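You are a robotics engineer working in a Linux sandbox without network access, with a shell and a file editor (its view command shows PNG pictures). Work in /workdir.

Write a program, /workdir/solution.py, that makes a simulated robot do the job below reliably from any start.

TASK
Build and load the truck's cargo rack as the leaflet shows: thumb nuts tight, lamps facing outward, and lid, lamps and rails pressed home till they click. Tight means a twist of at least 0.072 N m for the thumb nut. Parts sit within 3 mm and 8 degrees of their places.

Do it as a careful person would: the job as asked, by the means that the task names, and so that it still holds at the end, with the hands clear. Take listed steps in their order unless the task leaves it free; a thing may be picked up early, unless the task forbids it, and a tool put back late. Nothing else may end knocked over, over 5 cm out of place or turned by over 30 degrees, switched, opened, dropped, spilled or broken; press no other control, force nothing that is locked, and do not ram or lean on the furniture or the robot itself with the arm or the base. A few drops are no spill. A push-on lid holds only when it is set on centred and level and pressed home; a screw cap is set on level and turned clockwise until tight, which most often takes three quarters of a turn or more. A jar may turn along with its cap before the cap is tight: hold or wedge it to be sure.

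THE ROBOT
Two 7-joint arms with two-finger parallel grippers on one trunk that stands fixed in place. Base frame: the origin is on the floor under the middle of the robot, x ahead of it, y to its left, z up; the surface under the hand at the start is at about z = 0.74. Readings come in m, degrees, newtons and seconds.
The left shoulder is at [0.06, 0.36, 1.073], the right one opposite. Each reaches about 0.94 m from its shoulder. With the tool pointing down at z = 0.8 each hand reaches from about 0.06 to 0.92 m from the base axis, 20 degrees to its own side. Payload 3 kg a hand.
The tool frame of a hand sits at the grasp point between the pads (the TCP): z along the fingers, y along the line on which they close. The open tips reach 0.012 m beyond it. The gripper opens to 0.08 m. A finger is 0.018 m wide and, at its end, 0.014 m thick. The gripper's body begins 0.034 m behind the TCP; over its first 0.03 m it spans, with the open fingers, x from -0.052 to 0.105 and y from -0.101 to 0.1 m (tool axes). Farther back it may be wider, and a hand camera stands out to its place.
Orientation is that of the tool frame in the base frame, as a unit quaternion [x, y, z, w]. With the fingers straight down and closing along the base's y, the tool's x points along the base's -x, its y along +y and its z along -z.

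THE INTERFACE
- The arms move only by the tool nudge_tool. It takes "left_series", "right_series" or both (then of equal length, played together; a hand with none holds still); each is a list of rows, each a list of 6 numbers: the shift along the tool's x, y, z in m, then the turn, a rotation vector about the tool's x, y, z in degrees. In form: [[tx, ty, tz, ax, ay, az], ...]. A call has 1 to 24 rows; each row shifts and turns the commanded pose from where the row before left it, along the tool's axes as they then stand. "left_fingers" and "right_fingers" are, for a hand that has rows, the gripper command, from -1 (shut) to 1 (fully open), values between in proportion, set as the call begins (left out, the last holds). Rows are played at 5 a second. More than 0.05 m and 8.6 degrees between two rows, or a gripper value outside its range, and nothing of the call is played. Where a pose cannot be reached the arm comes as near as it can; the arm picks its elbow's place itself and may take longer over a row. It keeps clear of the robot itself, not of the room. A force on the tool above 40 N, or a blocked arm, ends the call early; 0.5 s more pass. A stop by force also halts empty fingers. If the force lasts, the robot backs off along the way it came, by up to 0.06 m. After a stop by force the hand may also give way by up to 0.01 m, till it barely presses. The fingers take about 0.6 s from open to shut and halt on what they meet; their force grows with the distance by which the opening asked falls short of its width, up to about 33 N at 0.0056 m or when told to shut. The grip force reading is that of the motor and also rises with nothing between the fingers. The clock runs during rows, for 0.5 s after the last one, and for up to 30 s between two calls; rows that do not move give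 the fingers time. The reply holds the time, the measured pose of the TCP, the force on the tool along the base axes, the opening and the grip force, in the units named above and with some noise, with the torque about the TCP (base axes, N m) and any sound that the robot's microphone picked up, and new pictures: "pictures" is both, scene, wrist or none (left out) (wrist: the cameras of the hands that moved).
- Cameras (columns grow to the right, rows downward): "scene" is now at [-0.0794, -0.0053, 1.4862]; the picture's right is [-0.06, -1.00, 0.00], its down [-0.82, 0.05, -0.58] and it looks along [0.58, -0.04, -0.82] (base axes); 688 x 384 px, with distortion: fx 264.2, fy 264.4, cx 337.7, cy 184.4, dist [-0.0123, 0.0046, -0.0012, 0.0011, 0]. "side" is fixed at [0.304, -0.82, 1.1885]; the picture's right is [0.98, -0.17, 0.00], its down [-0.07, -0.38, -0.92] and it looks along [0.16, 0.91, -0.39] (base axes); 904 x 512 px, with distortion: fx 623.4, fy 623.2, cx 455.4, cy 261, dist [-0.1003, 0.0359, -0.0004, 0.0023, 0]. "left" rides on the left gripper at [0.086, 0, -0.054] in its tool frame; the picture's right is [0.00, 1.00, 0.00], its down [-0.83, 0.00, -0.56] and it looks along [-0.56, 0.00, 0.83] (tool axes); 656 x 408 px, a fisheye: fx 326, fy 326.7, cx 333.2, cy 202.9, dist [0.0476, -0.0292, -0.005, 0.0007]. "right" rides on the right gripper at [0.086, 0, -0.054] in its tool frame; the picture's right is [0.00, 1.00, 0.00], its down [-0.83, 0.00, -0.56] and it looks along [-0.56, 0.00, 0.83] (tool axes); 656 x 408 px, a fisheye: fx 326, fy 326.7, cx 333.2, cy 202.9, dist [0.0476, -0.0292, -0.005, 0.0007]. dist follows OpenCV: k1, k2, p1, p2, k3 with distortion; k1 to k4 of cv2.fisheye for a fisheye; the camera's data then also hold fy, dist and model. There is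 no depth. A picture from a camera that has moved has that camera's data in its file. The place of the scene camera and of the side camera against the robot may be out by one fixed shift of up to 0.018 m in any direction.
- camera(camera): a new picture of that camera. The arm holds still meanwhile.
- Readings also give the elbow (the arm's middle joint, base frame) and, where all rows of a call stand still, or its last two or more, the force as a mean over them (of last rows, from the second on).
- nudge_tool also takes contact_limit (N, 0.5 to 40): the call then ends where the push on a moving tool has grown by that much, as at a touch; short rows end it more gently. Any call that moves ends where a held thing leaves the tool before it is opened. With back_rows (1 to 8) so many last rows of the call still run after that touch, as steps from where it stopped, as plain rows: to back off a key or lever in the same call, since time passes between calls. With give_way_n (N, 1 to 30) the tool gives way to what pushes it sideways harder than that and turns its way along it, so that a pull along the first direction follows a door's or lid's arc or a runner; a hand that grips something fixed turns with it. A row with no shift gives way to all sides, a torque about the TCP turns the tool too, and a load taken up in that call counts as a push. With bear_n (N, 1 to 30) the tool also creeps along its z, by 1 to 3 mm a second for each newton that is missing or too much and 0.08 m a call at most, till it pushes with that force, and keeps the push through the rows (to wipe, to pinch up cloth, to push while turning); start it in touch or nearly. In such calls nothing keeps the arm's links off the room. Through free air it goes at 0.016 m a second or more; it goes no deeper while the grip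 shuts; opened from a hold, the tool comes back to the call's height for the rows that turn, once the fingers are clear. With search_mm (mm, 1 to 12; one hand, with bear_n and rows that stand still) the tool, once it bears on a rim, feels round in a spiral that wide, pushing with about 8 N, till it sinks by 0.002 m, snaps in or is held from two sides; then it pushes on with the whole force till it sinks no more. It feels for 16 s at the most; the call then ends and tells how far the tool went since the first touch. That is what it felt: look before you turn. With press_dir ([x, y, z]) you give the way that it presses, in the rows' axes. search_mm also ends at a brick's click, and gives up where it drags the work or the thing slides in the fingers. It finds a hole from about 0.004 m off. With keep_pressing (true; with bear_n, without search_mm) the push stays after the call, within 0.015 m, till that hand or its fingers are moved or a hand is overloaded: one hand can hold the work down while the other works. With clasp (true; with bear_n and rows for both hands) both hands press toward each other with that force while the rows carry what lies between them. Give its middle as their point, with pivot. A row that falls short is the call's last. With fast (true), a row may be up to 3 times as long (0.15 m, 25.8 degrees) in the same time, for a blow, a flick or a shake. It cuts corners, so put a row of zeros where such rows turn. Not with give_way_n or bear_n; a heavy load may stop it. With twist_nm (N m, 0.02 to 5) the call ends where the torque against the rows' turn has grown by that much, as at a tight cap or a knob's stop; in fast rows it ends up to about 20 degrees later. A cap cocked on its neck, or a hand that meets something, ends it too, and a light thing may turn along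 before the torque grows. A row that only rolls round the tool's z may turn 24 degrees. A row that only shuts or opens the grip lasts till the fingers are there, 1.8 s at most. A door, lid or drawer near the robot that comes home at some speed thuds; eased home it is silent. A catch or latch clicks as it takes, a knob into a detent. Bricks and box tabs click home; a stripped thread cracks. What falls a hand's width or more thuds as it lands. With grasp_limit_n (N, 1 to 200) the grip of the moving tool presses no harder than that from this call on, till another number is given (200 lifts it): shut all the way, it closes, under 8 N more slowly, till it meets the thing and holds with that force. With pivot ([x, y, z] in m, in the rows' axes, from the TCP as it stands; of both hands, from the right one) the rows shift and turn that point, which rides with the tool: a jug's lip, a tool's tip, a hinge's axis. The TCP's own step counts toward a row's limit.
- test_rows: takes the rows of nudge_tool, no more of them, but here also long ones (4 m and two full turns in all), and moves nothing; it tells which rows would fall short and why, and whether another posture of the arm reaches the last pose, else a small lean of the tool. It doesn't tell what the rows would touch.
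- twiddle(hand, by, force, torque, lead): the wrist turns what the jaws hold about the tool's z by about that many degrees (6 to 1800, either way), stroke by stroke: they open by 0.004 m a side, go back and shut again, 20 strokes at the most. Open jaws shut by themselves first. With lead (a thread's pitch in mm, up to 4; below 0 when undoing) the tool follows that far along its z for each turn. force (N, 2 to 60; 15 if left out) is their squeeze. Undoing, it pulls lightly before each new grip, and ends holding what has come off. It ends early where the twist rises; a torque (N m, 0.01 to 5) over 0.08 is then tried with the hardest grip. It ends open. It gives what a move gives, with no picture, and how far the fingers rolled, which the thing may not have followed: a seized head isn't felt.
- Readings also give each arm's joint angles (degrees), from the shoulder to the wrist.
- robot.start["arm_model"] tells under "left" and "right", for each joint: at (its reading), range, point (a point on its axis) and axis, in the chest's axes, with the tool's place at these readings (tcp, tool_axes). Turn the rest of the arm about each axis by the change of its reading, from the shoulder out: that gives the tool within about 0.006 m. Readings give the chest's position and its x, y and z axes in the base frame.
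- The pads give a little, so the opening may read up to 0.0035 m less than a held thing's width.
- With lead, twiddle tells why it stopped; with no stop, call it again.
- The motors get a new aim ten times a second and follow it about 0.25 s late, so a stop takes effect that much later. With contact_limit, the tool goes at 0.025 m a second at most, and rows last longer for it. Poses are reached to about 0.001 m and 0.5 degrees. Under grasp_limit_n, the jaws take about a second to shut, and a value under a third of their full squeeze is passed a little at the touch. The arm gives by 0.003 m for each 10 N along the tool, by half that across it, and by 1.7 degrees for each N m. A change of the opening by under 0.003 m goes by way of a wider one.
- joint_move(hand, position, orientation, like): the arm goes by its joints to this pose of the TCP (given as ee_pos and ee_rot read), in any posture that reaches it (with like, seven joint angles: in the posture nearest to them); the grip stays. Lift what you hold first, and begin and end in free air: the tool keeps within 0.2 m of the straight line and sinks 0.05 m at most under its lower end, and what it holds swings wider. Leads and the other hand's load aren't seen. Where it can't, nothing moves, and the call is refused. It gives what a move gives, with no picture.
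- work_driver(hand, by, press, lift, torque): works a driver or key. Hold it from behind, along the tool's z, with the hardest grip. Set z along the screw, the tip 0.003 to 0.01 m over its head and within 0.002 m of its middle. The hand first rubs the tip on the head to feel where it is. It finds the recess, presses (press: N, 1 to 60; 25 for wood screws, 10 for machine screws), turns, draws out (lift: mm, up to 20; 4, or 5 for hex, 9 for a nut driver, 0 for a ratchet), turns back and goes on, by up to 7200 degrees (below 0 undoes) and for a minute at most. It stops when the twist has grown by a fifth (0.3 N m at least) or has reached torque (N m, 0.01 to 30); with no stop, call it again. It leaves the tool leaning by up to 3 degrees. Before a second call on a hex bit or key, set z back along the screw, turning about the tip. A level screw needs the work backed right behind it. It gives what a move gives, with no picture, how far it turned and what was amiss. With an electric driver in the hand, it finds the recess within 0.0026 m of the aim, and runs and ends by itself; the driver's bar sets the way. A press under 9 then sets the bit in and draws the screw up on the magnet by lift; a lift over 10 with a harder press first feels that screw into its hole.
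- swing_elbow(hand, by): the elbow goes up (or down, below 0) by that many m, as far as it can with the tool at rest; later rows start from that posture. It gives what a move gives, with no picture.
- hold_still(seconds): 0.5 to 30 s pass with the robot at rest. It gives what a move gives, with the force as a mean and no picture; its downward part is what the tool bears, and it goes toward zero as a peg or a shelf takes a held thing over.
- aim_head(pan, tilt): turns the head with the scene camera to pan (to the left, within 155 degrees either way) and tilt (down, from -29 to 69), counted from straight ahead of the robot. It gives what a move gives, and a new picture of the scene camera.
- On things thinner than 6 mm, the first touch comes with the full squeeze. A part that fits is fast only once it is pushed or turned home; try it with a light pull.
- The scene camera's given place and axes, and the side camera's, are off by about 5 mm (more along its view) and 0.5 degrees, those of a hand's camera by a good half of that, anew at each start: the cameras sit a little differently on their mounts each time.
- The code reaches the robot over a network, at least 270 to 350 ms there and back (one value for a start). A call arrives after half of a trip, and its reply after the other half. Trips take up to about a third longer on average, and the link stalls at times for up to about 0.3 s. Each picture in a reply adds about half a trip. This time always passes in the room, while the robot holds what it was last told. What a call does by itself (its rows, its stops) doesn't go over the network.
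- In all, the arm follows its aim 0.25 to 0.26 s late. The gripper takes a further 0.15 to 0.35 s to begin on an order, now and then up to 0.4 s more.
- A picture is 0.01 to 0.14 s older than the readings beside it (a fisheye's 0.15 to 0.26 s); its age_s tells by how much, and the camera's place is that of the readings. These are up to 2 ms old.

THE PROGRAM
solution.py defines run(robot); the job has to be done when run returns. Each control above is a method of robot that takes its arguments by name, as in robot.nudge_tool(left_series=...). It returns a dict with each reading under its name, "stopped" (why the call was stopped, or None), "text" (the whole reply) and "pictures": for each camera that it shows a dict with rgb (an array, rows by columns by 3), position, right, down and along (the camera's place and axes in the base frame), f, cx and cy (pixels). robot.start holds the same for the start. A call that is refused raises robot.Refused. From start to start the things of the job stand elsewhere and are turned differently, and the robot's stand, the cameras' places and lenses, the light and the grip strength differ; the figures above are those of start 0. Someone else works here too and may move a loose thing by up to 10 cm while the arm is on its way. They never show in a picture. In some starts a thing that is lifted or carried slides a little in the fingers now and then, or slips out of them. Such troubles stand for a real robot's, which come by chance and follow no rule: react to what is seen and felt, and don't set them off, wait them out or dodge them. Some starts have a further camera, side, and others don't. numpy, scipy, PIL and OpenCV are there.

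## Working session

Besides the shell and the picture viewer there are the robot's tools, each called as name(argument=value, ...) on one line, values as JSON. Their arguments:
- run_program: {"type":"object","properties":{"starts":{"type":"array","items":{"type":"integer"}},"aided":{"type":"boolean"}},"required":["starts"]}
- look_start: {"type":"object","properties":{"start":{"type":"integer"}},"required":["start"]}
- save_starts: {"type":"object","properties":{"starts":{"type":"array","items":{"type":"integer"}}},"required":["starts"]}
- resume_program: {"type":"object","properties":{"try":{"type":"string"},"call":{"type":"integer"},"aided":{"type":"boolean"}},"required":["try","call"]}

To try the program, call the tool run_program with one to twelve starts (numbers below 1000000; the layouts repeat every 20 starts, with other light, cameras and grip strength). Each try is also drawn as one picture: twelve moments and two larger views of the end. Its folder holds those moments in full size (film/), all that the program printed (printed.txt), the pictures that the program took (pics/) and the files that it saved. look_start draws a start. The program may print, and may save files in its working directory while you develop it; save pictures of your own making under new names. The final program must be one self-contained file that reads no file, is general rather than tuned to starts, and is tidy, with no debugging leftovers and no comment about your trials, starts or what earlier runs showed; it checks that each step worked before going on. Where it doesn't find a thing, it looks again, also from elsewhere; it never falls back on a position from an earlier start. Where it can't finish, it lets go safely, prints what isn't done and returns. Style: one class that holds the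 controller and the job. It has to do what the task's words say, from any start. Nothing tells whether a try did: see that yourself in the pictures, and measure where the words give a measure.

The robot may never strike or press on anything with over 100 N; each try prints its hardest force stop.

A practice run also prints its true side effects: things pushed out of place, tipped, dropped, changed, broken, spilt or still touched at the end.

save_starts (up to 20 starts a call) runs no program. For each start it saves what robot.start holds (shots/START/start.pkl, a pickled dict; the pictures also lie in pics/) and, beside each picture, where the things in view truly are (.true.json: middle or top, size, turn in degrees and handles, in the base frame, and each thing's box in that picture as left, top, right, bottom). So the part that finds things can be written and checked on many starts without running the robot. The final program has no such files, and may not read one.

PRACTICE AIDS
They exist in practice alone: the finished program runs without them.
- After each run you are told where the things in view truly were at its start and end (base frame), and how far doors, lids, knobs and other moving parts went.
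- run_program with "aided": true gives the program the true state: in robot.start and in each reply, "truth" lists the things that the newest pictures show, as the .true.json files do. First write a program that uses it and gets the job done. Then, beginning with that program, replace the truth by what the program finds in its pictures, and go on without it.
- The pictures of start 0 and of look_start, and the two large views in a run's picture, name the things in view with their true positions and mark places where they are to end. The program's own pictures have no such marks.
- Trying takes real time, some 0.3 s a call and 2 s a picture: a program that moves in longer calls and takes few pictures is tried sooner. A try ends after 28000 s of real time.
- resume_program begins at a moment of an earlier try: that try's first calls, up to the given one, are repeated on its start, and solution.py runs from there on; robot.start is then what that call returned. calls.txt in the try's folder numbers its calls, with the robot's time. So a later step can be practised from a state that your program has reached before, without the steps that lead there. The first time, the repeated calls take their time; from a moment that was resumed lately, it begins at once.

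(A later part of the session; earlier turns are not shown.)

```bash
cd /workdir/dev; cat mk.sh; cat p1.py
```

```text
#!/bin/bash
# mk.sh [devfile]: build solution.py; with a dev file, add the logging wrapper
cd /workdir/dev
if [ -n "$1" ]; then cat p1.py p2.py p3.py p4.py p5.py wrap.py $1 > ../solution.py; else cat p1.py p2.py p3.py p4.py p5.py > ../solution.py; fi
python3 -m py_compile ../solution.py && wc -l ../solution.py
"""Builds and loads the model truck's cargo rack.

Every thing has a small solid model. The models are matched against the pictures of the hand
cameras to find the things, to measure how a part sits in the fingers, and to check the result.
Poses are 4 x 4 matrices in metres; the models are written in millimetres.
"""
from types import SimpleNamespace as Bag

import cv2
import numpy as np
from numpy.linalg import inv, norm
from scipy import ndimage
from scipy.spatial.transform import Rotation

MM = 0.001
DEG = np.pi / 180


# ---------------------------------------------------------------- poses

def frame(at=(0, 0, 0), yaw=0.0, pitch=0.0, roll=0.0):
    pose = np.eye(4)
    pose[:3, :3] = Rotation.from_euler('ZYX', [yaw, pitch, roll], degrees=True).as_matrix()
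    pose[:3, 3] = at
    return pose


def apply(pose, points):
    return np.asarray(points) @ pose[:3, :3].T + pose[:3, 3]


def twist(six):
    pose = frame(six[:3])
    pose[:3, :3] = Rotation.from_rotvec(six[3:]).as_matrix()
    return pose


def untwist(pose):
    return np.r_[pose[:3, 3], Rotation.from_matrix(pose[:3, :3]).as_rotvec()]


def unit(v):
    return v / (norm(v, axis=-1, keepdims=True) + 1e-12)


def heading(pose):
    return np.arctan2(pose[1, 0], pose[0, 0]) / DEG


def raised(pose, by):
    return frame((0, 0, by)) @ pose


def spread(shift, turn):
    """How far a pose may be off along and about its own axes, from mm and degrees."""
    return np.r_[np.ones(3) * shift * MM, np.ones(3) * turn * DEG] + 1e-7


# ---------------------------------------------------------------- solid models

# Colours as multiples of the table's colour, for a face that looks up.
PAINTS = dict(
    wood=(1, 1, 1), grey=(0.55, 0.67, 0.93), black=(0.35, 0.39, 0.48), steel=(1.0, 1.15, 1.4),
    white=(1.45, 1.66, 2.08), tan=(1.2, 1.27, 1.33), orange=(1.45, 0.92, 0.52), brass=(0.97, 0.85, 0.4),
    yellow=(1.15, 1.1, 0.35), lens=(1.4, 1.36, 0.88), red=(1.0, 0.36, 0.41), green=(0.39, 0.76, 0.56),
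    blue=(0.35, 0.57, 1.22), teal=(0.3, 0.72, 0.9), gloom=(0.13, 0.42, 0.56), finger=(1.25, 1.5, 1.9),
    rubber=(0.42, 0.48, 0.58))
COLOURS = np.array(list(PAINTS.values()), np.float32)
BLACK = list(PAINTS).index('black')


def rect(w, d, z, r=0.0):
    corners = np.array([[1, 1], [-1, 1], [-1, -1], [1, -1]]) * [w / 2 - r, d / 2 - r]
    arc = np.linspace(0, 90, 4) * DEG if r else np.zeros(1)
    return np.array([[x + r * np.cos(a + k * np.pi / 2), y + r * np.sin(a + k * np.pi / 2), z]
                     for k, (x, y) in enumerate(corners) for a in arc])


def disc(d, z, n=16):
    a = np.arange(n) * 2 * np.pi / n
    r = d / (1 + np.cos(np.pi / n))
    return np.c_[r * np.cos(a), r * np.sin(a), np.full(n, z)]


def loft(paint, rings, at=(0, 0, 0), lining=None, **turn):
    """A solid through a stack of rings: its triangles, and its edges with the normals beside them.
    The lining is the paint between the last two rings."""
    v = apply(frame(at, **turn), np.array(rings, float)) * MM
    w = np.roll(v, -1, 1)
    n = v.shape[1]
    sides = unit(np.cross(w[:-1] - v[:-1] + w[1:] - v[1:], v[1:] - v[:-1] + w[1:] - w[:-1]))
    ends = unit(np.cross(v[[0, -1]], w[[0, -1]]).sum(1)) * [[-1], [1]]
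    faces = np.concatenate([np.tile(ends[0], (1, n, 1)), sides, np.tile(ends[1], (1, n, 1))])
    edges = np.concatenate([np.stack([v, w, faces[:-1], faces[1:]], 2).reshape(-1, 4, 3),
                            np.stack([v[:-1], v[1:], np.roll(sides, 1, 1), sides], 2).reshape(-1, 4, 3)])
    low, high = (np.tile(v[k].mean(0), (n, 1)) for k in (0, -1))
    tris = np.concatenate([np.stack([v[:-1], w[:-1], w[1:]], 2).reshape(-1, 3, 3),
                           np.stack([v[:-1], w[1:], v[1:]], 2).reshape(-1, 3, 3),
                           np.stack([low, w[0], v[0]], 1), np.stack([high, v[-1], w[-1]], 1)])
    bands = ([paint] * (len(v) - 2) + [lining or paint]) * 2 + [paint, lining or paint]
    return Bag(edges=edges, tris=tris, paint=np.repeat([list(PAINTS).index(name) for name in bands], n))


def block(paint, w, d, z0, z1, at=(0, 0, 0), r=0.0):
    return loft(paint, [rect(w, d, z0, r), rect(w, d, z1, r)], at)


def casket(paint, w, d, z0, z1, r, bevel):
    return loft(paint, [rect(w - 2 * inset, d - 2 * inset, z, r - inset / 2)
                        for inset, z in ((bevel, z0), (0, z0 + bevel), (0, z1 - bevel), (bevel, z1))])


def lathe(paint, profile, at=(0, 0, 0), **turn):
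    return loft(paint, [disc(d, z) for d, z in profile], at, **turn)


def plate(paint, profile, thick, at=(0, 0, 0), **turn):
    """A profile in x and z, as thick as given along y."""
    return loft(paint, [[(x, z, y) for x, z in profile] for y in (-thick / 2, thick / 2)], at, roll=90, **turn)


def pocket(paint, size, height, wall, at):
    """A socket with a lead-in: round for one measure, else oblong."""
    shape = disc if len(size) == 1 else rect
    return loft(paint, [shape(*(s - 2 * inset for s in size), z) for inset, z in
                        ((0, 0), (0, height), (wall - 1, height), (wall, height - 1.5), (wall, 0))], at)


def join(*solids):
    model = Bag(**{k: np.concatenate([getattr(s, k) for s in solids]) for k in ('edges', 'tris', 'paint')})
    model.normals = unit(np.cross(model.tris[:, 1] - model.tris[:, 0], model.tris[:, 2] - model.tris[:, 0]))
    model.crease = (model.edges[:, 2] * model.edges[:, 3]).sum(1) < 0.75
    model.corners = np.unique(model.tris.reshape(-1, 3), axis=0)
    model.middle = (model.corners.min(0) + model.corners.max(0)) / 2
    model.radius = norm(model.corners - model.middle, axis=1).max()
    return model


TOP = 14
STUDS = [(-50, 33), (22, 33)]
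CAN_PLACES = dict(blue=(-96, 38), green=(-96, 0), red=(-96, -38))
BOX_PLACE, CHEST_PLACE, BOTTLE_PLACE, EXTINGUISHER_PLACE = (-32, -31), (70, 28), (30, -33), (72, -33)
LAMP_PLACES = [(110, y) for y in (51, 17, -17, -51)]
RAIL_PLACES = [(-6, 70), (-6, -70)]

DECK = join(
    block('grey', 244, 156, 8, TOP, r=9),
    *[pocket('grey', (40.9, 22.8), 10, 2.3, (*at, TOP)) for at in CAN_PLACES.values()],
    pocket('grey', (59.4, 39.2), 5.6, 2.3, (*BOX_PLACE, TOP)),
    pocket('grey', (27.2, 49.3), 5.7, 2.4, (*CHEST_PLACE, TOP)),
    pocket('grey', (31.5,), 8, 2.6, (*BOTTLE_PLACE, TOP)),
    pocket('grey', (19.6,), 11.4, 2.6, (*EXTINGUISHER_PLACE, TOP)),
    *[pocket('grey', (12.6, 12.6), 9.5, 2.7, (*at, TOP)) for at in LAMP_PLACES],
    *[pocket('grey', (12,), 9.5, 2.9, (x + end, y, TOP)) for x, y in RAIL_PLACES for end in (-75, 75)],
    *[lathe('grey', [(11.8, 0), (11.8, 8)], (*at, TOP)) for at in STUDS],
    *[lathe('steel', [(4.9, 8), (4.9, 30), (3.4, 31)], (*at, TOP)) for at in STUDS])
LADDER = join(block('orange', 104.2, 30.1, 0, 5, r=6),
              *[lathe('black', [(6.3, 4), (6.3, 5.05)], (x, 0, 0)) for x in (-36, 36)])
NUT = join(lathe('brass', [(13, 0), (13, 5.7), (21.8, 5.7), (21.8, 16)]), lathe('black', [(5.6, 15), (5.6, 16.05)]))
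CANS = {paint: join(
    plate(paint, [(-17.1, 0), (17.1, 0), (17.1, 35.4), (8.4, 39.6), (-17.1, 39.6)], 16.6),
    *[plate(paint, [(-14.5, 39.6), (7, 39.6), (3.8, 46), (-13.1, 46)], 1.8, (0, y, 0)) for y in (-5, 0, 5)],
    lathe('black', [(6.9, 0), (6.9, 3.6)], (12.7, 0, 38.3), pitch=38)) for paint in CAN_PLACES}
BOX = join(loft('teal', [rect(53.6, 33.6, 0, 3.4), rect(53.6, 33.6, 30.2, 3.4),
                         rect(49, 29, 30.2, 1.7), rect(49, 29, 2, 1.7)], lining='gloom'),
           *[block('white', 1.6, 15, 19.5, 22, (x, 0, 0)) for x in (-27.2, 27.2)])
LID = join(casket('white', 56, 36.2, 7.4, 15, 2.5, 0.7), block('white', 42, 24, 0, 7.4))
CHEST = join(casket('tan', 21.8, 43.6, 0, 21.7, 1.6, 0.8), block('black', 1.4, 16.4, 24.8, 26.2),
             *[block('black', 1.4, 1.4, 21.7, 24.8, (0, y, 0)) for y in (-7.5, 7.5)])
BOTTLE = join(lathe('yellow', [(23, 0), (25.2, 1), (25.2, 31.7), (22, 37), (15.9, 39), (15.9, 47.2),
                               (12.9, 47.2), (12.9, 39)]))
EXTINGUISHER = join(
    lathe('red', [(13.8, 0), (13.8, 15.7)]), lathe('white', [(13.8, 15.7), (13.8, 27)]),
    lathe('red', [(13.8, 27), (13.8, 33.8), (5.3, 40)]), lathe('steel', [(4.6, 40), (4.6, 44.5)]),
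    block('black', 9.8, 2.8, 44.5, 46.1, (-1, 0, 0)))
LAMP = join(
    lathe('black', [(12.4, -7), (20.4, -3.7), (20.4, 5.1)], (0, 0, 23.8), pitch=90),
    lathe('steel', [(20.6, 5.1), (20.6, 6.6)], (0, 0, 23.8), pitch=90),
    lathe('lens', [(17.5, 6.6), (17.5, 6.8)], (0, 0, 23.8), pitch=90),
    block('black', 5.7, 5.7, 0, 9), block('black', 9.5, 9.5, 9, 14))
RAIL = join(
    loft('black', [rect(157, 4.5, 27.5), rect(157.4, 6, 28.7), rect(157.4, 6, 35.3), rect(155, 3.5, 36.7)]),
    block('black', 150, 4.4, 15.3, 18.5), *[block('black', 4.2, 4.4, 18.5, 27.5, (x, 0, 0)) for x in (-25, 25)],
    *[lathe('black', [(5.5, 0), (5.5, 9.8), (6.9, 9.8), (6.9, 27.5)], (x, 0, 0)) for x in (-75, 75)])

MOUNT = frame((0.086, 0, -0.054)) @ frame(pitch=-34.21) @ frame(yaw=90)


def hand_models(width):
    """The pads, and the rest of what a hand's own camera sees of it, in the tool frame."""
    y = width / MM / 2
    pads, rest = [], [block('finger', 46, 200, -90, -34)]
    for turn in (90, -90):
        for solids, paint, span in ((pads, 'rubber', (0, 9.6)), (rest, 'finger', (9.6, 14))):
            solids.append(loft(paint, [rect(17.6, 17, y + k, 2) - [1.8, 0, 0] for k in span], pitch=90, yaw=turn))
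        rest.append(plate('finger', [(y + 14, -34), (y + 27, -34), (y + 26, -24), (y + 14, -7), (y + 7.6, -7)],
                          18, yaw=turn))
    return join(*pads), join(*rest)
```

```bash
cd /workdir/dev; cat p2.py p3.py
```

```text
# ---------------------------------------------------------------- pictures

def features(colour):
    """Two measures of hue that shadows leave alone, and the brightness."""
    log = np.log(np.maximum(colour, 0.03))
    return np.stack([log[..., 0] - log[..., 1], log[..., 2] - log[..., 1], log.mean(-1)], -1)


def unlike(seen, expected):
    """From 0 for the same features to 1 for quite different ones."""
    off = (seen - expected) ** 2
    slack = 0.06 + 0.22 * norm(expected[..., :2], axis=-1)
    far = (off[..., 0] + off[..., 1]) / slack ** 2 + off[..., 2] / 0.25 ** 2
    return far / (far + 3)


def table_colour(rgb, hand):
    """The colour that the table has, or would have, at each pixel."""
    small = rgb[::4, ::4]
    hue = features(small)
    wooden = (abs(hue[..., 0] - 0.19) < 0.16) & (abs(hue[..., 1] + 0.3) < 0.2) & (hue[..., 2] > 3.7)
    if wooden.mean() > 0.03:
        hand.wood = np.median(small[wooden], 0)
    hue = features(small / hand.wood)
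    wooden = ((norm(hue[..., :2], axis=-1) < 0.08) & (abs(hue[..., 2]) < 0.7)).astype(np.float32)
    light, weight = (cv2.GaussianBlur(a, (0, 0), 9) for a in (wooden * hue[..., 2], wooden))
    return np.exp(cv2.resize(light / (weight + 0.02), rgb.shape[1::-1]))[..., None] * hand.wood


def view_of(reply, hand):
    """A hand camera's picture in multiples of the table's colour, with the tool's pose."""
    picture = reply['pictures'][hand.name]
    tool = frame(reply[hand.name + '_ee_pos'])
    axes = np.array([picture[k] for k in ('right', 'down', 'along')]).T
    tool[:3, :3] = Rotation.from_matrix(axes).as_matrix() @ MOUNT[:3, :3].T
    rgb = cv2.GaussianBlur(picture['rgb'].astype(np.float32) + 4, (0, 0), 0.7)
    return Bag(hand=hand, tool=tool, image=rgb / table_colour(rgb, hand), dist=picture['dist'],
               focal=np.array([picture['f'], picture['fy']]), centre=np.array([picture['cx'], picture['cy']]),
               shadow=1 - 0.45 * np.exp(-((tool[2, 3] - 0.78) / 0.13) ** 2),
               fingers=[Bag(kind=None, model=model, pose=np.eye(4), hand=hand)
                        for model in hand_models(reply[hand.name + '_gripper_width'])])


def eye_pose(view):
    return view.tool @ view.hand.camera.pose


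def seen_pose(view, thing):
    """A thing's pose in the camera's frame. The pose of a held thing counts from the tool."""
    return inv(view.hand.camera.pose if thing.hand is view.hand else eye_pose(view)) @ thing.pose


def pixels(view, points):
    r = np.hypot(points[..., 0], points[..., 1]) + 1e-12
    t = np.arctan2(r, points[..., 2])
    bend = np.polyval([*view.dist[::-1], 1], t * t)
    return points[..., :2] * (t * bend / r)[..., None] * view.focal + view.centre


def in_picture(view, uv, rim=4):
    rows, columns = view.image.shape[:2]
    return ((uv > rim) & (uv < [columns - rim, rows - rim])).all(-1) & (norm(uv - view.centre, axis=-1) < 330)


def sample(image, uv):
    uv = uv.astype(np.float32)
    return cv2.remap(image, uv[..., 0], uv[..., 1], cv2.INTER_LINEAR, borderMode=cv2.BORDER_REPLICATE)


def cast(model, eye, rays):
    """The first face that each unit ray from the eye meets, and how far off (infinite for none)."""
    face, depth = np.zeros(len(rays), int), np.full(len(rays), np.inf)
    front = np.flatnonzero(((eye - model.tris[:, 0]) * model.normals).sum(1) > 1e-6)
    tris = model.tris[front] - eye
    corners = unit(tris)
    middle = unit(corners.sum(1))
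    cone = (corners * middle[:, None]).sum(2).min(1) - 1e-6
    t, r = np.nonzero(middle.astype(np.float32) @ rays.T.astype(np.float32) > cone[:, None].astype(np.float32))
    weights = np.einsum('nij,ni->nj', inv(tris)[t], rays[r])
    inside = weights.min(1) > -1e-9
    t, r, far = t[inside], r[inside], 1 / weights[inside].sum(1)
    order = np.argsort(-far)
    face[r[order]], depth[r[order]] = front[t[order]], far[order]
    return face, depth


def trace(view, things, rays, behind=None):
    """The colour and the distance of what each ray of the camera should meet."""
    colour, depth = np.ones((len(rays), 3), np.float32), np.full(len(rays), np.inf)
    if behind:
        colour, depth = behind[0].copy(), behind[1].copy()
    up = eye_pose(view)[2, :3]
    for thing in things:
        pose, model = seen_pose(view, thing), thing.model
        middle = apply(pose, model.middle)
        near = np.flatnonzero((rays @ middle) ** 2 > middle @ middle - model.radius ** 2)
        if len(near):
            face, far = cast(model, inv(pose)[:3, 3], rays[near] @ pose[:3, :3])
            first = far < depth[near]
            face, near = face[first], near[first]
            shade = 0.72 + 0.28 * np.maximum(model.normals[face] @ (up @ pose[:3, :3]), -0.3)
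            if thing.kind and (thing.hand or thing.place is not None):
                shade[model.paint[face] != BLACK] *= view.shadow
            colour[near], depth[near] = COLOURS[model.paint[face]] * shade[:, None], far[first]
    return colour, depth


def outline(model, eye, step):
    """Points along a model's contours and creases, and the directions of these lines."""
    a, b, left, right = model.edges.transpose(1, 0, 2)
    front = [((eye - a) * normal).sum(1) > 0 for normal in (left, right)]
    use = np.flatnonzero((front[0] != front[1]) | (front[0] & model.crease))
    along = unit(a - b)[use]
    run = np.cumsum(norm(a - b, axis=1)[use])
    marks = np.arange(step / 2, run[-1], max(step, run[-1] / 1500))
    k = np.searchsorted(run, marks)
    return b[use][k] + along[k] * (run[k] - marks)[:, None], along[k]


def find_edges(image, uv, normal, change, reach):
    """How far along each normal the expected change of colour lies, and how strong it is."""
    s = np.arange(-reach - 1.5, reach + 1.51, 0.5)
    line = (sample(image, uv[:, None] + s[None, :, None] * normal[:, None]) * unit(change)[:, None]).sum(2)
    slope = line[:, 2:] - line[:, :-2]
    s, before, here, after = s[2:-2], slope[:, :-2], slope[:, 1:-1], slope[:, 2:]
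    merit = np.where((here >= before) & (here > after), here, 0) * np.exp(-(s / reach) ** 2)
    k = np.arange(len(uv)), merit.argmax(1)
    fine = np.clip(0.25 * (before[k] - after[k]) / (before[k] - 2 * here[k] + after[k] - 1e-9), -0.25, 0.25)
    return s[k[1]] + fine, np.where(merit[k] > 0, here[k], 0)


def match(view, thing, scene, reach):
    """Compares a thing's edges with a picture: their shifts, and how poses would change them."""
    pose = seen_pose(view, thing)
    pixel = 1 / view.focal[0]
    points, along = outline(thing.model, inv(pose)[:3, 3], 2.5 * pixel * norm(apply(pose, thing.model.middle)))
    seen = apply(pose, points)
    across = np.cross(unit(seen), along @ pose[:3, :3].T)
    keep = in_picture(view, pixels(view, seen)) & (norm(across, axis=1) > 0.25)
    points, seen, across = points[keep], seen[keep], unit(across[keep])
    rays = np.concatenate([unit(unit(seen) + k * pixel * across) for k in (-0.8, 0, 0.8)])
    others = [t for t in [*view.fingers, *scene] if t is not thing]
    colour, depth = trace(view, [thing, *others], rays)
    colour, depth = colour.reshape(3, -1, 3), depth.reshape(3, -1)
    change = colour[2] - colour[0]
    keep = (depth[1] > norm(seen, axis=1) - 0.8 * MM) & (norm(change, axis=1) > 0.1)
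    if keep.sum() < 4:
        return None
    points, seen, across, change = points[keep], seen[keep], across[keep], change[keep]
    uv = pixels(view, seen)
    motion = np.stack([pixels(view, seen + 1e-5 * axis) - uv for axis in np.eye(3)], 1) / 1e-5
    tangent = np.einsum('ni,nij->nj', np.cross(across, unit(seen)), motion)
    normal = unit(tangent[:, ::-1] * [1, -1])
    normal *= np.sign(np.einsum('ni,nij,nj->n', across, motion, normal))[:, None]
    shift, strength = find_edges(view.image, uv, normal, change, reach)
    slope = np.einsum('nij,nj->ni', motion, normal)
    own = slope @ pose[:3, :3]
    contrast = norm(change, axis=1)
    worth = np.minimum(contrast / 0.5, 1)
    found = np.minimum(strength / (0.04 + 0.12 * contrast), 1) ** 2 / (1 + (shift / (0.4 * reach)) ** 2)
    return Bag(shift=shift, worth=worth, weight=worth * found,
               by_thing=np.c_[own, np.cross(points, own)], by_camera=-np.c_[slope, np.cross(seen, slope)])


def fit(pairs, free, scene, reaches):
    """Moves the free things and cameras, each within its spread, till the edges of all pairs
    (view, thing) agree with the pictures. Returns the share of the edges that were found."""
    starts = [item.pose for item, _ in free]
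    stiff = 1 / np.concatenate([limits for _, limits in free]) ** 2
    for reach in reaches:
        matrix = np.diag(stiff)
        pull = -stiff * np.concatenate([untwist(inv(s) @ item.pose) for s, (item, _) in zip(starts, free)])
        found, sought = 0, 1e-6
        for view, thing in pairs:
            m = match(view, thing, scene, reach)
            if m:
                slopes = np.hstack([m.by_thing * (item is thing) + m.by_camera * (item is view.hand.camera)
                                    for item, _ in free])
                matrix += slopes.T @ (slopes * m.weight[:, None])
                pull += slopes.T @ (m.weight * m.shift)
                found, sought = found + m.weight.sum(), sought + m.worth.sum()
        for (item, _), step in zip(free, np.linalg.solve(matrix, pull).reshape(-1, 6)):
            item.pose = item.pose @ twist(step)
    return found / sought


# ---------------------------------------------------------------- finding things

CELL = 0.003
TABLE = np.stack(np.meshgrid(np.arange(0.15, 0.93, CELL), np.arange(-0.54, 0.6, CELL), [0], indexing='ij'), -1)[:, :, 0]


def best_views(views, thing, count):
    """The nearest views that show a thing well inside the picture and clear of the fingers."""
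    def distance(view):
        middle = apply(seen_pose(view, thing), thing.model.middle)
        uv = pixels(view, middle)
        plain = in_picture(view, uv, 25) and (uv[1] < 265 or abs(uv[0] - view.centre[0]) < 80)
        return norm(middle) + (0 if plain else 1)
    return [view for view in sorted(views, key=distance)[:count] if distance(view) < 1]


def patch(view, thing, scene):
    """What a picture shows round a thing, and what the rest of the scene would show there."""
    middle = apply(seen_pose(view, thing), thing.model.middle)
    half = (thing.model.radius + 5 * MM) / norm(middle)
    marks = np.linspace(-half, half, int(np.clip(2 * half * view.focal[0], 16, 40 + 500 * thing.model.radius)))
    right = unit(np.cross([0, 1, 0], middle))
    rays = unit(unit(middle) + marks[:, None] * right + marks[:, None, None] * np.cross(unit(middle), right))
    uv = pixels(view, rays)
    blur = max(0.6, 0.9 / ((marks[1] - marks[0]) * view.focal[0]))
    rest = trace(view, [t for t in [*view.fingers, *scene] if t is not thing], rays.reshape(-1, 3))
    return Bag(view=view, rays=rays, seen=features(sample(view.image, uv)), rest=rest, blur=blur,
               valid=in_picture(view, uv))


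def merit(patches, thing):
    """How much better the pictures are explained with a thing than without it, up to 1."""
    gain, stake = 0, 1e-6
    for p in patches:
        colour, depth = trace(p.view, [thing], p.rays.reshape(-1, 3), p.rest)
        near = cv2.dilate((depth < p.rest[1]).reshape(p.valid.shape).astype(np.uint8), np.ones((7, 7))) * p.valid
        with_it, without = (unlike(p.seen, features(cv2.GaussianBlur(c.reshape(p.rays.shape), (0, 0), p.blur)))
                            for c in (colour, p.rest[0]))
        gain += ((without - with_it) * near).sum()
        stake += ((np.maximum(without, with_it) + 0.05) * near).sum()
    return gain / stake


def over_table(view, height, steep=0.6):
    """Which cells of a plane over the table a picture shows, their rays and their distances."""
    eye = eye_pose(view)
    seen = apply(inv(eye), TABLE + [0, 0, height])
    far = norm(seen, axis=-1)
    shown = in_picture(view, pixels(view, seen)) & (eye[2, 3] - height > steep * far)
    return shown, unit(seen[shown]), far[shown]


def evidence(views, scene, paint, height):
    """For each cell of that plane, how much better a paint explains the pictures than the scene does."""
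    total, count = np.zeros((2, *TABLE.shape[:2]), np.float32)
    wanted = features(0.9 * np.array(PAINTS[paint]))
    for view in views:
        shown, rays, far = over_table(view, height)
        colour, depth = trace(view, [*view.fingers, *scene], rays)
        column, row = np.rint(pixels(view, rays)).astype(int).T
        seen = features(view.image[row, column])
        free = depth > far - 5 * MM
        total[shown] += (unlike(seen, features(colour)) - unlike(seen, wanted)) * free
        count[shown] += free
    return total / (count + 0.3)


def peaks(field, length, width):
    """Places and headings where an oblong of that size stands out from all four of its sides, best first."""
    radius = np.hypot(length, width) / 2
    marks = np.arange(-int(radius / CELL) - 5, int(radius / CELL) + 6) * CELL
    yaws = np.arange(0, 180, min(30, 6 * MM / radius / DEG))
    scores = []
    for yaw in yaws * DEG:
        u = marks[:, None] * np.cos(yaw) + marks * np.sin(yaw)
        v = marks * np.cos(yaw) - marks[:, None] * np.sin(yaw)
        within = abs(u) < length / 2, abs(v) < width / 2
        shapes = [within[0] & within[1]]
        shapes += [within[1] & (abs(s * u - length / 2 - 9 * MM) < 4 * MM) for s in (-1, 1)]
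        shapes += [within[0] & (abs(s * v - width / 2 - 9 * MM) < 4 * MM) for s in (-1, 1)]
        inside, *sides = (cv2.filter2D(field, -1, (k / k.sum()).astype(np.float32)) for k in shapes)
        scores.append(np.minimum(2 * inside, inside - np.max(sides, 0)))
    score, turn = np.max(scores, 0), np.argmax(scores, 0)
    top = np.argwhere((score == ndimage.maximum_filter(score, 9)) & (score > 0.05))
    return sorted(((score[i, j], TABLE[i, j], yaws[turn[i, j]]) for i, j in top), key=lambda peak: -peak[0])


def settle(thing, starts, views, scene, limits, reach):
    """Fits a thing from several poses and keeps the best. Returns how well it agrees, up to 1."""
    thing.pose = starts[0]
    if not views:
        return 0
    middles = [apply(seen_pose(views[0], t), t.model.middle) for t in [thing, *scene]]
    scene = [t for t, middle in zip(scene, middles[1:])
             if norm(middle - middles[0]) < t.model.radius + thing.model.radius + 0.05]
    patches = [patch(view, thing, scene) for view in views]
    for reaches, keep in (((reach, reach, 0.6 * reach), 3), ((0.6 * reach, 3, 2, 2), 1)):
        results = []
        for start in starts:
            thing.pose = start
            share = fit([(view, thing) for view in views], [(thing, limits)], scene, reaches)
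            results.append(((share + merit(patches, thing)) / 2, thing.pose))
        scores, starts = zip(*sorted(results, key=lambda result: -result[0])[:keep])
    thing.pose = starts[0]
    return scores[0]


def discover(kind, count, views, scene, table):
    """Up to so many things of a kind that the scene doesn't hold yet."""
    size = np.ptp(kind.model.corners, axis=0)
    level = table + kind.levels[0] * MM
    found = []
    for score, at, yaw in peaks(evidence(views, scene, kind.paint, level + 0.7 * size[2]), *size[:2])[:count + 7]:
        turns = np.arange(0, kind.period or 1, 45 if kind.model.radius < 0.04 else 180)
        starts = [frame(at + [0, 0, level], yaw + turn) for turn in turns]
        thing = Bag(kind=kind, model=kind.model, pose=starts[0], hand=None, place=None)
        thing.merit = settle(thing, starts, best_views(views, thing, 4), scene + found,
                             spread((5, 5, 1), (0, 0, 15)), 6 + 40 * kind.model.radius)
        thing.score = score
        if thing.merit > 0.2:
            found.append(thing)
        if sum(thing.merit > 0.9 for thing in found) == count:
            break
    return sorted(found, key=lambda thing: -thing.merit)


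def leaflets(views, table):
    """Points on the leaflets, which lean back from a line where white meets the table."""
    white, wood, count = np.zeros((3, *TABLE.shape[:2]))
    for view in views:
        shown, rays, far = over_table(view, table, 0.5)
        column, row = np.rint(pixels(view, rays)).astype(int).T
        hue = features(view.image[row, column])
        free = trace(view, view.fingers, rays)[1] > far
        white[shown] += free & (hue[:, 1] - hue[:, 0] > 0.15) & (hue[:, 2] > -0.05)
        wood[shown] += free & (norm(hue[:, :2], axis=1) < 0.12)
        count[shown] += free
    foot = (np.roll(white > 0.7 * count, -2, 0) & np.roll(wood > 0.6 * count, 2, 0)).astype(np.uint8)
    lines = cv2.HoughLinesP(foot, 1, DEG, 30, minLineLength=int(0.15 / CELL), maxLineGap=int(0.06 / CELL))
    points = [np.zeros((0, 3))]
    for line in [] if lines is None else lines[:, 0]:
        a, b = sorted((TABLE[line[1], line[0]], TABLE[line[3], line[2]]), key=lambda end: end[1])
        along = unit(b - a)
        if along[1] > 0.6:
            slope = np.cross(along, [0, 0, 0.5]) + [0, 0, 0.87]
            s, t = np.meshgrid(np.arange(-0.01, norm(b - a) + 0.015, 0.01), np.arange(0, 0.33, 0.01))
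            points.append(a + [0, 0, table] + s.reshape(-1, 1) * along + t.reshape(-1, 1) * slope)
    return np.unique(np.round(np.concatenate(points) / 0.006), axis=0) * 0.006
```

```bash
cd /workdir/dev; cat p4.py
```

```text
# ---------------------------------------------------------------- grips and room for the hand

DOWN = frame(pitch=180)
ALL_ROUND = range(0, 180, 30)


def grips(width, at, yaws=(0,), cost=0.0, leans=(0, -15, 15, -30, 30)):
    """Ways to hold a part: the tool's pose in the part's frame, closing along y turned by a yaw."""
    return [Bag(pose=frame(np.add(at, [0, 0, 2 * bool(lean)]) * MM, yaw + half) @ DOWN @ frame(pitch=lean),
                width=width * MM, cost=cost + abs(lean) / 5)
            for yaw in yaws for half in (0, 180) for lean in leans]


def kind(name, model, paint, period, ways=(), entry=0, levels=(0,), click=False):
    """period: the turn that leaves it the same (0: round); entry: how far it goes into its place;
    levels: how high over the table it may stand, in a holder or without."""
    return Bag(name=name, model=model, paint=paint, period=period, grips=ways, entry=entry * MM,
               levels=levels, click=click)


KINDS = {k.name: k for k in [
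    kind('deck', DECK, 'grey', 360),
    kind('sand ladder', LADDER, 'orange', 180, grips(30, (0, 0, 8.5)), 23, (10, 0)),
    kind('thumb nut', NUT, 'brass', 0, grips(21.8, (0, 0, 16), ALL_ROUND, leans=[0]), 13),
    *[kind(paint + ' can', model, paint, 360, grips(16.6, (-2, 0, 39)) + grips(34.2, (0, 0, 37), (90,), 1), 10)
      for paint, model in CANS.items()],
    kind('cool box', BOX, 'teal', 180, grips(33.3, (0, 0, 25)), 5.6),
    kind('lid', LID, 'white', 180, grips(36.2, (0, 0, 19.5)), 6, click=True),
    kind('gas bottle', BOTTLE, 'yellow', 0, grips(25.2, (0, 0, 30), ALL_ROUND), 8),
    kind('extinguisher', EXTINGUISHER, 'red', 360, grips(13.8, (0, 0, 31), ALL_ROUND), 11.4),
    kind('rail', RAIL, 'black', 180, [way for x in (0, -13, 13) for way in grips(6, (x, 0, 40), cost=abs(x) / 10)],
         9.5, (5,), True),
    kind('lamp', LAMP, 'black', 360, grips(13.8, (0, 0, 28), (90,)), 9.5, (0, 6), True),
    kind('tool chest', CHEST, 'tan', 180, grips(21.8, (0, 0, 21), (90,)) + grips(44, (0, 0, 21.5), cost=1), 5.7)]}

# The leaflet's steps: what goes where on the deck (x, y, height over the table).
STEPS = [
    *[('sand ladder', (-14, 33, z)) for z in (22, 27)],
    *[('thumb nut', (*at, 32)) for at in STUDS],
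    *[(paint + ' can', (*at, TOP)) for paint, at in CAN_PLACES.items()],
    ('cool box', (*BOX_PLACE, TOP)),
    ('lid', (*BOX_PLACE, TOP + 24.3)),
    ('tool chest', (*CHEST_PLACE, TOP)),
    ('extinguisher', (*EXTINGUISHER_PLACE, TOP)),
    ('gas bottle', (*BOTTLE_PLACE, TOP)),
    *[('lamp', (*at, TOP)) for at in LAMP_PLACES],
    *[('rail', (*at, TOP)) for at in RAIL_PLACES]]


def surface(thing):
    """Points on a thing as seen from above."""
    corners = apply(thing.pose, thing.model.corners)
    low, high = corners.min(0), corners.max(0)
    eye = (low + high) / 2 + [0, 0, 3]
    grid = np.mgrid[low[0]:high[0]:4 * MM, low[1]:high[1]:4 * MM, low[2]:low[2] + 1].reshape(3, -1).T
    rays = unit(grid - eye)
    depth = cast(thing.model, apply(inv(thing.pose), eye), rays @ thing.pose[:3, :3])[1]
    met = np.isfinite(depth)
    return np.r_[corners, eye + rays[met] * depth[met, None]]


def hand_boxes(width, opening):
    """Boxes round the hand, as lowest and highest corners in the tool frame."""
    near, far = width / MM / 2, opening / MM / 2
    boxes = [[(-32, -101, -100), (32, 101, -34)], [(-52, -22, -90), (0, 22, -48)],
             [(0, -22, -95), (106, 22, -44)], [(-55, -55, -330), (55, 55, -100)]]
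    for thick, low, high in ((15, -7, 12), (19, -14, -7), (23, -21, -14), (27, -34, -21)):
        boxes += [[(-9, near, low), (9, far + thick, high)], [(-9, -far - thick, low), (9, -near, high)]]
    return np.array(boxes) * MM


def clearance(tool, boxes, points):
    local = apply(inv(tool), points)
    local = local[(abs(local[:, :2]) < 0.13).all(1) & (local[:, 2] < 0.04), None]
    gaps = np.maximum(np.maximum(boxes[:, 0] - local, local - boxes[:, 1]), 0)
    return np.sqrt((gaps ** 2).sum(2).min(initial=0.02 ** 2))


def lowest(tool, boxes):
    return tool[2, 3] + (boxes * tool[2, :3]).min(1).sum(1).min()


def tool_yaw(hand, tool):
    """The tool's heading, counted the way round that the wrist can turn, and the wrist's room to its stops."""
    out = tool[:3, 3] - 0.21 * tool[:3, 2] - hand.shoulder
    middle = np.arctan2(out[1], out[0]) / DEG - 45 * hand.side
    off = (np.arctan2(-tool[0, 1], tool[1, 1]) / DEG - middle + 180) % 360 - 180
    return middle + off, 164 - abs(off)


def stretch(hand, tool):
    """How far the wrist is from the shoulder."""
    out = tool[:3, 3] - 0.21 * tool[:3, 2] - hand.shoulder
    level = out * [1, 1, 0]
    return norm(out - 0.088 * unit(level - (level @ tool[:3, 2]) * tool[:3, 2]))


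def between(hand, start, goal, marks):
    """Poses along a straight way, with the wrist turning the way round that it can."""
    a, b = (tool_yaw(hand, pose)[0] for pose in (start, goal))
    lean = frame(yaw=-a)[:3, :3] @ start[:3, :3]
    change = Rotation.from_matrix(lean.T @ frame(yaw=-b)[:3, :3] @ goal[:3, :3]).as_rotvec()
    poses = [frame(start[:3, 3] + (goal[:3, 3] - start[:3, 3]) * s, a + (b - a) * s) for s in marks]
    for pose, s in zip(poses, marks):
        pose[:3, :3] = pose[:3, :3] @ lean @ Rotation.from_rotvec(change * s).as_matrix()
    return poses


def rows_of(poses):
    return [(untwist(inv(a) @ b) / [1, 1, 1, DEG, DEG, DEG]).tolist() for a, b in zip(poses, poses[1:])]


def eased(hand, start, goal, count=2):
    """Rows for a straight way that begins and ends gently."""
    steps = np.array(rows_of(between(hand, start, goal, np.linspace(0, 1, 11))))
    way, turn = norm(steps[:, :3], axis=1).sum(), norm(steps[:, 3:], axis=1).sum()
    count = int(np.clip(max(2.5 + way / 0.04, 2.5 + turn / 13, count), 2, 22))
    return rows_of(between(hand, start, goal, (1 - np.cos(np.linspace(0, np.pi, count + 1))) / 2))


def roll(by, step):
    """Rows that turn the tool about its z, clockwise as seen from behind it."""
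    count = int(abs(by) / step + 0.999) or 1
    return [[0, 0, 0, 0, 0, float(by / count)]] * count
```

```bash
cd /workdir/dev; cat p5.py
```

```text
# ---------------------------------------------------------------- the job

STILL = [[0.0] * 6]
TRAVEL = 0.125
FIRM_TWIST = 0.14
TRIES = 5


class Setback(Exception):
    """A step hasn't gone as it should."""


class RackBuilder:
    def __init__(self, robot):
        self.robot = robot
        self.reading = dict(robot.start)
        self.hands = [Bag(name=name, side=side, shoulder=np.array([0.06, 0.36 * side, 1.073]), parked=False,
                          camera=Bag(pose=MOUNT), wood=np.array([130, 110, 85], np.float32))
                      for name, side in (('left', 1), ('right', -1))]
        for hand in self.hands:
            hand.aim = self.tool(hand)
        self.sounds = ''
        self.table = 0.74
        self.deck = None
        self.scene = []
        self.boards = np.zeros((0, 3))

    # ------------------------------------------------------------ moving

    def tool(self, hand):
        pose = frame(self.reading[hand.name + '_ee_pos'])
        pose[:3, :3] = Rotation.from_quat(self.reading[hand.name + '_ee_rot']).as_matrix()
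        return pose

    def width(self, hand):
        return self.reading[hand.name + '_gripper_width']

    def play(self, series, **options):
        """Plays the rows of one or both hands, and keeps track of the poses that they are told."""
        try:
            reply = self.robot.nudge_tool(**{hand.name + '_series': rows for hand, rows in series}, **options)
        except self.robot.Refused as refusal:
            raise Setback('a move was refused: %s' % refusal)
        self.reading.update(reply)
        self.sounds += str(reply.get('heard', ''))
        for hand, rows in series:
            hand.parked = False
            for row in rows:
                hand.aim = hand.aim @ twist(np.multiply(row, [1, 1, 1, DEG, DEG, DEG]))
            miss = untwist(inv(hand.aim) @ self.tool(hand))
            hand.astray = norm(miss[:3]) > 0.008 or norm(miss[3:]) > 4 * DEG
            reset = reply['stopped'] or hand.astray or 'bear_n' in options
            hand.aim = hand.aim @ twist(miss * (1 if reset else 0.25 * np.any(rows)))
        return reply

    def nudge(self, hand, rows, opening=None, **options):
        if opening is not None:
            options[hand.name + '_fingers'] = float(np.clip(opening / 0.04 - 1, -1, 1))
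        return self.play([(hand, rows)], **options)

    def move(self, hand, *goals, opening=None, look=False):
        """Goes through the goals in straight lines; with look, returns a view from the last one."""
        calls = [[]]
        for start, goal in zip([hand.aim, *goals], goals):
            rows = eased(hand, start, goal)
            if len(calls[-1]) + len(rows) > 22:
                calls.append([])
            calls[-1] += rows
        for rows in calls:
            last = look and rows is calls[-1]
            long = (norm(np.reshape(rows, (-1, 2, 3)), axis=2) > [0.048, 8.4]).any()
            reply = self.nudge(hand, rows + STILL * 2 * last, opening, fast=bool(long), pictures='wrist' if last else 'none')
            if reply['stopped'] or hand.astray:
                raise Setback(reply['stopped'] or 'the hand fell short of its goal')
        return view_of(reply, hand) if look else None

    def feel(self, hand, goal, limit):
        """Goes slowly down to the goal; tells whether the hand met that force on the way."""
        count = int(np.clip(norm(goal[:3, 3] - hand.aim[:3, 3]) / 0.005, 1, 23)) + 1
        rows = rows_of(between(hand, hand.aim, goal, np.linspace(0, 1, count + 1)))
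        return bool(self.nudge(hand, rows, contact_limit=limit)['stopped'])

    def aloft(self, tool):
        return raised(tool, max(0, self.table + TRAVEL - tool[2, 3]))

    def travel(self, hand, goal, **options):
        """Goes up, over the things and clear of the leaflets, and down to the goal."""
        start, end = self.aloft(hand.aim), self.aloft(goal)
        boxes = hand_boxes(0, 0.08)
        routes = [[start, end]] + [[start, frame((-back, 0, 0)) @ start, frame((-back, 0, 0)) @ end, end]
                                   for back in (0.06, 0.12)]
        route = max(routes, key=lambda route: min(
            clearance(pose, boxes, self.boards) for a, b in zip(route, route[1:])
            for pose in between(hand, a, b, np.linspace(0.1, 0.9, 9))))
        stops = [hand.aim, *route, goal]
        return self.move(hand, *([b for a, b in zip(stops, stops[1:]) if not np.allclose(a, b, atol=2e-3)] or [goal]), **options)

    def park(self, hand):
        if not hand.parked:
            self.travel(hand, frame((0.36, 0.48 * hand.side, 1.0)) @ DOWN)
            hand.parked = True

    # ------------------------------------------------------------ looking

    def survey(self):
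        """Pictures of the whole table from both hands, taken from above the leaflets."""
        views = []
        for x, y in ((0.52, 0.115), (0.68, 0.115), (0.36, 0.115), (0.36, -0.115), (0.52, -0.115), (0.68, -0.115)):
            ways = [(hand, hand.aim, frame((x, y + 0.215 * hand.side, 1.04)) @ DOWN @ frame(pitch=15 if x < 0.6 else 10))
                    for hand in self.hands]
            count = max(len(eased(*way)) for way in ways) + 2
            reply = self.play([(way[0], eased(*way, count) + STILL * 2) for way in ways], fast=True, pictures='wrist')
            views += [view_of(reply, hand) for hand in self.hands]
        return views

    def calibrate(self, views):
        """Finds how each camera sits on its hand, from the pads and the deck, and the table's height."""
        pairs = []
        for hand in self.hands:
            own = [view for view in views if view.hand is hand]
            mean = Bag(**{**vars(own[0]), 'image': np.mean([view.image for view in own], 0)})
            pairs.append((mean, mean.fingers[0]))
            results = []
            for shift in np.mgrid[-3:4:6, -5:6:5, -6:7:6].reshape(3, -1).T:
                hand.camera.pose = MOUNT @ frame(shift * MM)
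                results.append((fit(pairs[-1:], [(hand.camera, spread(4, 0))], [], (12, 8, 5, 3, 2)), hand.camera.pose))
            hand.camera.pose = max(results, key=lambda result: result[0])[1]
        self.deck = discover(KINDS['deck'], 1, views, [], self.table)[0]
        fit(pairs * 3 + [(view, self.deck) for view in views],
            [(self.deck, spread((10, 10, 3), (0, 0, 5)))] + [(hand.camera, spread(4, 0.4)) for hand in self.hands],
            [], (8, 6, 4, 3, 2, 2))
        self.table = self.deck.pose[2, 3]
        self.scene = [self.deck]

    def take_stock(self):
        """Surveys the table, and finds anew each loose part that isn't where it was."""
        views = self.survey()
        if self.deck is None:
            self.calibrate(views)
            self.boards = leaflets(views, self.table)
        else:
            self.follow_deck(best_views(views, self.deck, 4), wide=True)
        for part in [t for t in self.scene[1:] if t.place is None]:
            score = settle(part, [part.pose], best_views(views, part, 4), self.scene, spread((2, 2, 0), (0, 0, 5)), 5)
            note('known', part.kind.name, score)
            if score < 0.3:
                self.scene = [t for t in self.scene if t is not part]
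        for name, sort in list(KINDS.items())[1:]:
            count = sum(step[0] == name for step in STEPS) - sum(t.kind is sort for t in self.scene)
            for part in discover(sort, count, views, self.scene, self.table)[:count] if count else []:
                height = min(sort.levels, key=lambda z: abs(self.table + z * MM - part.pose[2, 3]))
                part.pose = raised(part.pose, self.table + height * MM - part.pose[2, 3])
                note('found', name, part.merit, part.pose[:3, 3], heading(part.pose))
                self.scene.append(part)

    def follow_deck(self, views, wide=False):
        """The deck stands loose: measures where it is now, and moves what is on it along."""
        deck, before = self.deck, self.deck.pose
        pairs, limits = [(view, deck) for view in views], spread((2, 2, 0.1), (0.02, 0.02, 1))
        results = [(fit(pairs, [(deck, limits)], self.scene, (8, 5, 3, 2, 2)), deck.pose)]
        if wide or results[0][0] < 0.42:
            for x, y, yaw in np.mgrid[-6:7:6, -6:7:6, -4:5:4].reshape(3, -1).T:
                deck.pose = before @ frame((x * MM, y * MM, 0), yaw)
                results.append((fit(pairs, [(deck, 3 * limits)], self.scene, (14, 10, 6, 3, 2)), deck.pose))
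        share, deck.pose = max(results, key=lambda result: result[0])
        note('deck', share, untwist(inv(before) @ deck.pose) / spread(1, 1))
        if share < 0.3:
            deck.pose = before
            raise Setback('the deck is not where it was')
        for part in self.scene[1:]:
            if part.place is not None:
                part.pose = deck.pose @ part.place

    def sight(self, part, view):
        """Measures where a loose part stands from close by."""
        before, turn = part.pose, bool(part.kind.period)
        limits = spread((3, 3, 0), (0, 0, 8 * turn))
        score = settle(part, [before], [view], self.scene, limits, 8)
        if score < 0.45:
            starts = [before @ frame((x * MM, y * MM, 0), yaw * turn)
                      for x, y, yaw in np.mgrid[-5:6:5, -5:6:5, -12:13:12].reshape(3, -1).T]
            score = settle(part, [part.pose] + starts, [view], self.scene, limits, 8)
        note('look', score, untwist(inv(before) @ part.pose) / spread(1, 1))
        if score < 0.3:
            part.pose = before
            raise Setback('the %s is not where it was' % part.kind.name)

    def sight_held(self, part, view):
        """Measures how a part sits between the pads."""
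        before = part.pose
        score = settle(part, [before], [view], self.scene, spread((0.4, 0.4, 0.2), (0.2, 0.2, 0.5 * bool(part.kind.period))), 4)
        note('held', score, untwist(part.pose @ inv(before)) / spread(1, 1))

    # ------------------------------------------------------------ planning

    def effort(self, hand, tool, boxes, points):
        """What speaks against a pose of a hand; infinite where it won't do."""
        yaw, room = tool_yaw(hand, tool)
        reach = stretch(hand, tool)
        if room < 12 or reach > 0.712 or lowest(tool, boxes) < self.table + MM:
            return np.inf
        gap = clearance(tool, boxes, points) / MM
        return (max(0, 10 - gap) ** 2 / 10 + 30 * (gap < 0.3) + max(0, reach - 0.66) * 100
                + ((164 - room) / 120) ** 2 + max(0, -tool[1, 3] * hand.side) * 5)

    def plan(self, part, goal):
        """The best hand, grip and way round to bring a part to a pose."""
        points = np.concatenate([self.boards] + [surface(t) for t in self.scene if t is not part])
        turns = np.arange(0, 360, part.kind.period or 30)
        options = [Bag(cost=np.inf)]
        for hand in self.hands:
            for grip in part.kind.grips:
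                pick = self.effort(hand, part.pose @ grip.pose, hand_boxes(grip.width, grip.width + 10 * MM), points)
                if pick + grip.cost < min(option.cost for option in options):
                    boxes = hand_boxes(grip.width, grip.width + 4 * MM)
                    options += [Bag(hand=hand, grip=grip, turn=turn, cost=pick + grip.cost + hand.parked * 0.5
                                    + self.effort(hand, goal @ frame(yaw=turn) @ grip.pose, boxes, points))
                                for turn in turns]
        return min(options, key=lambda option: option.cost)

    # ------------------------------------------------------------ handling

    def pick(self, part, way):
        hand, grip = way.hand, way.grip
        for other in self.hands:
            if other is not hand:
                self.park(other)
        self.sight(part, self.travel(hand, self.aloft(part.pose @ grip.pose), opening=grip.width + 10 * MM, look=True))
        tool = part.pose @ grip.pose
        self.move(hand, raised(tool, max(self.table + 0.068 - tool[2, 3], 0.01)))
        if self.feel(hand, tool, 3) and self.tool(hand)[2, 3] > tool[2, 3] + 2 * MM:
            raise Setback('the fingers met something above the %s' % part.kind.name)
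        self.nudge(hand, STILL * 2, 0)
        slip = inv(self.tool(hand)) @ tool
        note('grip', (self.width(hand) - grip.width) / MM, untwist(slip) / spread(1, 1))
        if abs(self.width(hand) + 0.7 * MM - grip.width) > 2.5 * MM:
            raise Setback('the fingers did not get the %s' % part.kind.name)
        part.home, part.grip = part.pose, grip
        part.pose, part.hand = frame(slip[:3, 3] * [1, 0, 1]) @ inv(grip.pose), hand

    def holds(self, part):
        return abs(self.width(part.hand) + 0.7 * MM - part.grip.width) < 3 * MM

    def push(self, hand, force, rows, **options):
        return self.nudge(hand, STILL * rows, bear_n=force, press_dir=(-hand.aim[2, :3]).tolist(), **options)

    def insert(self, part, place):
        """Brings a held part down into its place on the deck, and presses it home if it is to click."""
        hand, entry = part.hand, part.kind.entry - 5 * MM * (abs(place[2, 3] - 0.027) < MM)

        def seat():
            return self.deck.pose @ place @ inv(part.pose)

        def height():
            note('at', untwist(inv(seat()) @ self.tool(hand)) / spread(1, 1), self.sounds)
            if not self.holds(part):
                raise Setback('the %s has left the fingers' % part.kind.name)
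            return self.tool(hand)[2, 3] - seat()[2, 3]

        view = self.travel(hand, raised(seat(), entry + 0.012), look=True)
        height()
        self.follow_deck([view])
        self.sight_held(part, view)
        self.move(hand, raised(seat(), entry + 0.003))
        self.sounds = ''
        self.feel(hand, raised(seat(), -0.003), 5)
        if height() > entry - 2.5 * MM and not self.sounds:
            self.push(hand, 8, 2, search_mm=4)
        if part.kind.click:
            for force in (18, 26):
                if height() > 1.5 * MM or 'snap' not in self.sounds:
                    self.push(hand, force, 10)
            if 'snap' not in self.sounds:
                raise Setback('the %s did not click' % part.kind.name)
        if height() > max(entry - 4 * MM, 2.5 * MM):
            raise Setback('the %s did not go in' % part.kind.name)

    def screw(self, hand, axis, width):
        """Turns a nut down its stud stroke by stroke, then tightens it with a measured twist."""
        self.nudge(hand, STILL * 2, width + 7 * MM)
        yaw, room = tool_yaw(hand, hand.aim)
        boxes = hand_boxes(0, 0.08)

        def sweep(way):
            turns = np.arange(0, 300, 12) * way
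            poses = [frame(axis, yaw + turn) @ DOWN for turn in turns]
            free = [tool_yaw(hand, pose)[1] > 30 and clearance(pose, boxes, self.boards) > 6 * MM for pose in poses[1:]]
            return yaw + turns[(free + [False]).index(False)]

        first, last = sweep(1), sweep(-1)
        note('sweep', yaw, first, last)
        self.move(hand, frame(axis, yaw) @ DOWN)
        rolled, self.sounds = 0, ''
        while rolled < 3600 and first - last > 20:
            self.nudge(hand, STILL + roll(tool_yaw(hand, hand.aim)[0] - first, 24), width + 7 * MM)
            self.nudge(hand, STILL * 2, 0)
            if abs(self.width(hand) - width) > 3 * MM:
                raise Setback('the nut is not on its stud')
            self.nudge(hand, [[0, 0, (first - last) / 360 * 0.8 * MM, 0, 0, 0]])
            stopped = self.nudge(hand, roll(first - last, 20), twist_nm=0.1)['stopped']
            rolled += first - tool_yaw(hand, hand.aim)[0]
            if stopped and all(self.nudge(hand, roll(24, 2), twist_nm=FIRM_TWIST)['stopped'] for _ in range(2)):
                note('screwed', rolled, self.sounds)
                if 'crack' in self.sounds:
                    raise Setback('the thread cracked')
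                return
        raise Setback('the nut does not tighten')

    def install(self, name, at):
        """One step of the leaflet."""
        place = frame(np.array(at) * MM)
        choices = [(part, self.plan(part, self.deck.pose @ place))
                   for part in self.scene if part.kind.name == name and part.place is None]
        if not choices:
            raise Setback('no %s is in sight' % name)
        part, way = min(choices, key=lambda choice: choice[1].cost)
        if way.cost == np.inf:
            raise Setback('the %s is out of reach' % name)
        hand, place = way.hand, place @ frame(yaw=way.turn)
        note('PART', name, hand.name, way.cost, part.pose[:3, 3], untwist(inv(DOWN) @ way.grip.pose)[3:] / DEG)
        self.pick(part, way)
        self.insert(part, place)
        axis = apply(self.tool(hand) @ part.pose, [0, 0, 0.016])
        part.pose, part.place, part.hand = self.deck.pose @ place, place, None
        try:
            if name == 'thumb nut':
                self.screw(hand, axis, way.grip.width)
            self.nudge(hand, STILL * 2, way.grip.width + 4 * MM)
            view = self.move(hand, self.aloft(hand.aim), look=True)
            self.follow_deck([view], wide=name == 'thumb nut')
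            before = part.pose
            score = settle(part, [part.pose], [view], self.scene, spread((0.5, 0.5, 3), (0.1, 0.1, 2)), 6)
            note('check', score, untwist(inv(before) @ part.pose) / spread(1, 1))
            part.pose = before
        except Setback:
            part.place = None
            raise

    def withdraw(self):
        """Sets down what a hand still holds where it came from, lets go, and lifts the hands."""
        for hand in self.hands:
            for part in [t for t in self.scene if t.hand is hand]:
                try:
                    if self.holds(part):
                        self.travel(hand, raised(part.home @ inv(part.pose), 0.015))
                        self.feel(hand, raised(part.home @ inv(part.pose), -0.002), 3)
                finally:
                    part.pose, part.hand = part.home, None
            if not hand.parked:
                self.nudge(hand, STILL * 2, self.width(hand) + 5 * MM)
                self.park(hand)

    def build(self, steps=STEPS):
        self.take_stock()
        for name, at in steps:
            for attempt in range(TRIES):
                try:
                    if attempt:
                        self.withdraw()
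                        self.take_stock()
                    self.install(name, at)
                    break
                except Setback as setback:
                    print('%s: %s' % (name, setback))
                    note('SETBACK', name, setback)
                    if attempt: break
        self.withdraw()


def run(robot):
    RackBuilder(robot).build()
```

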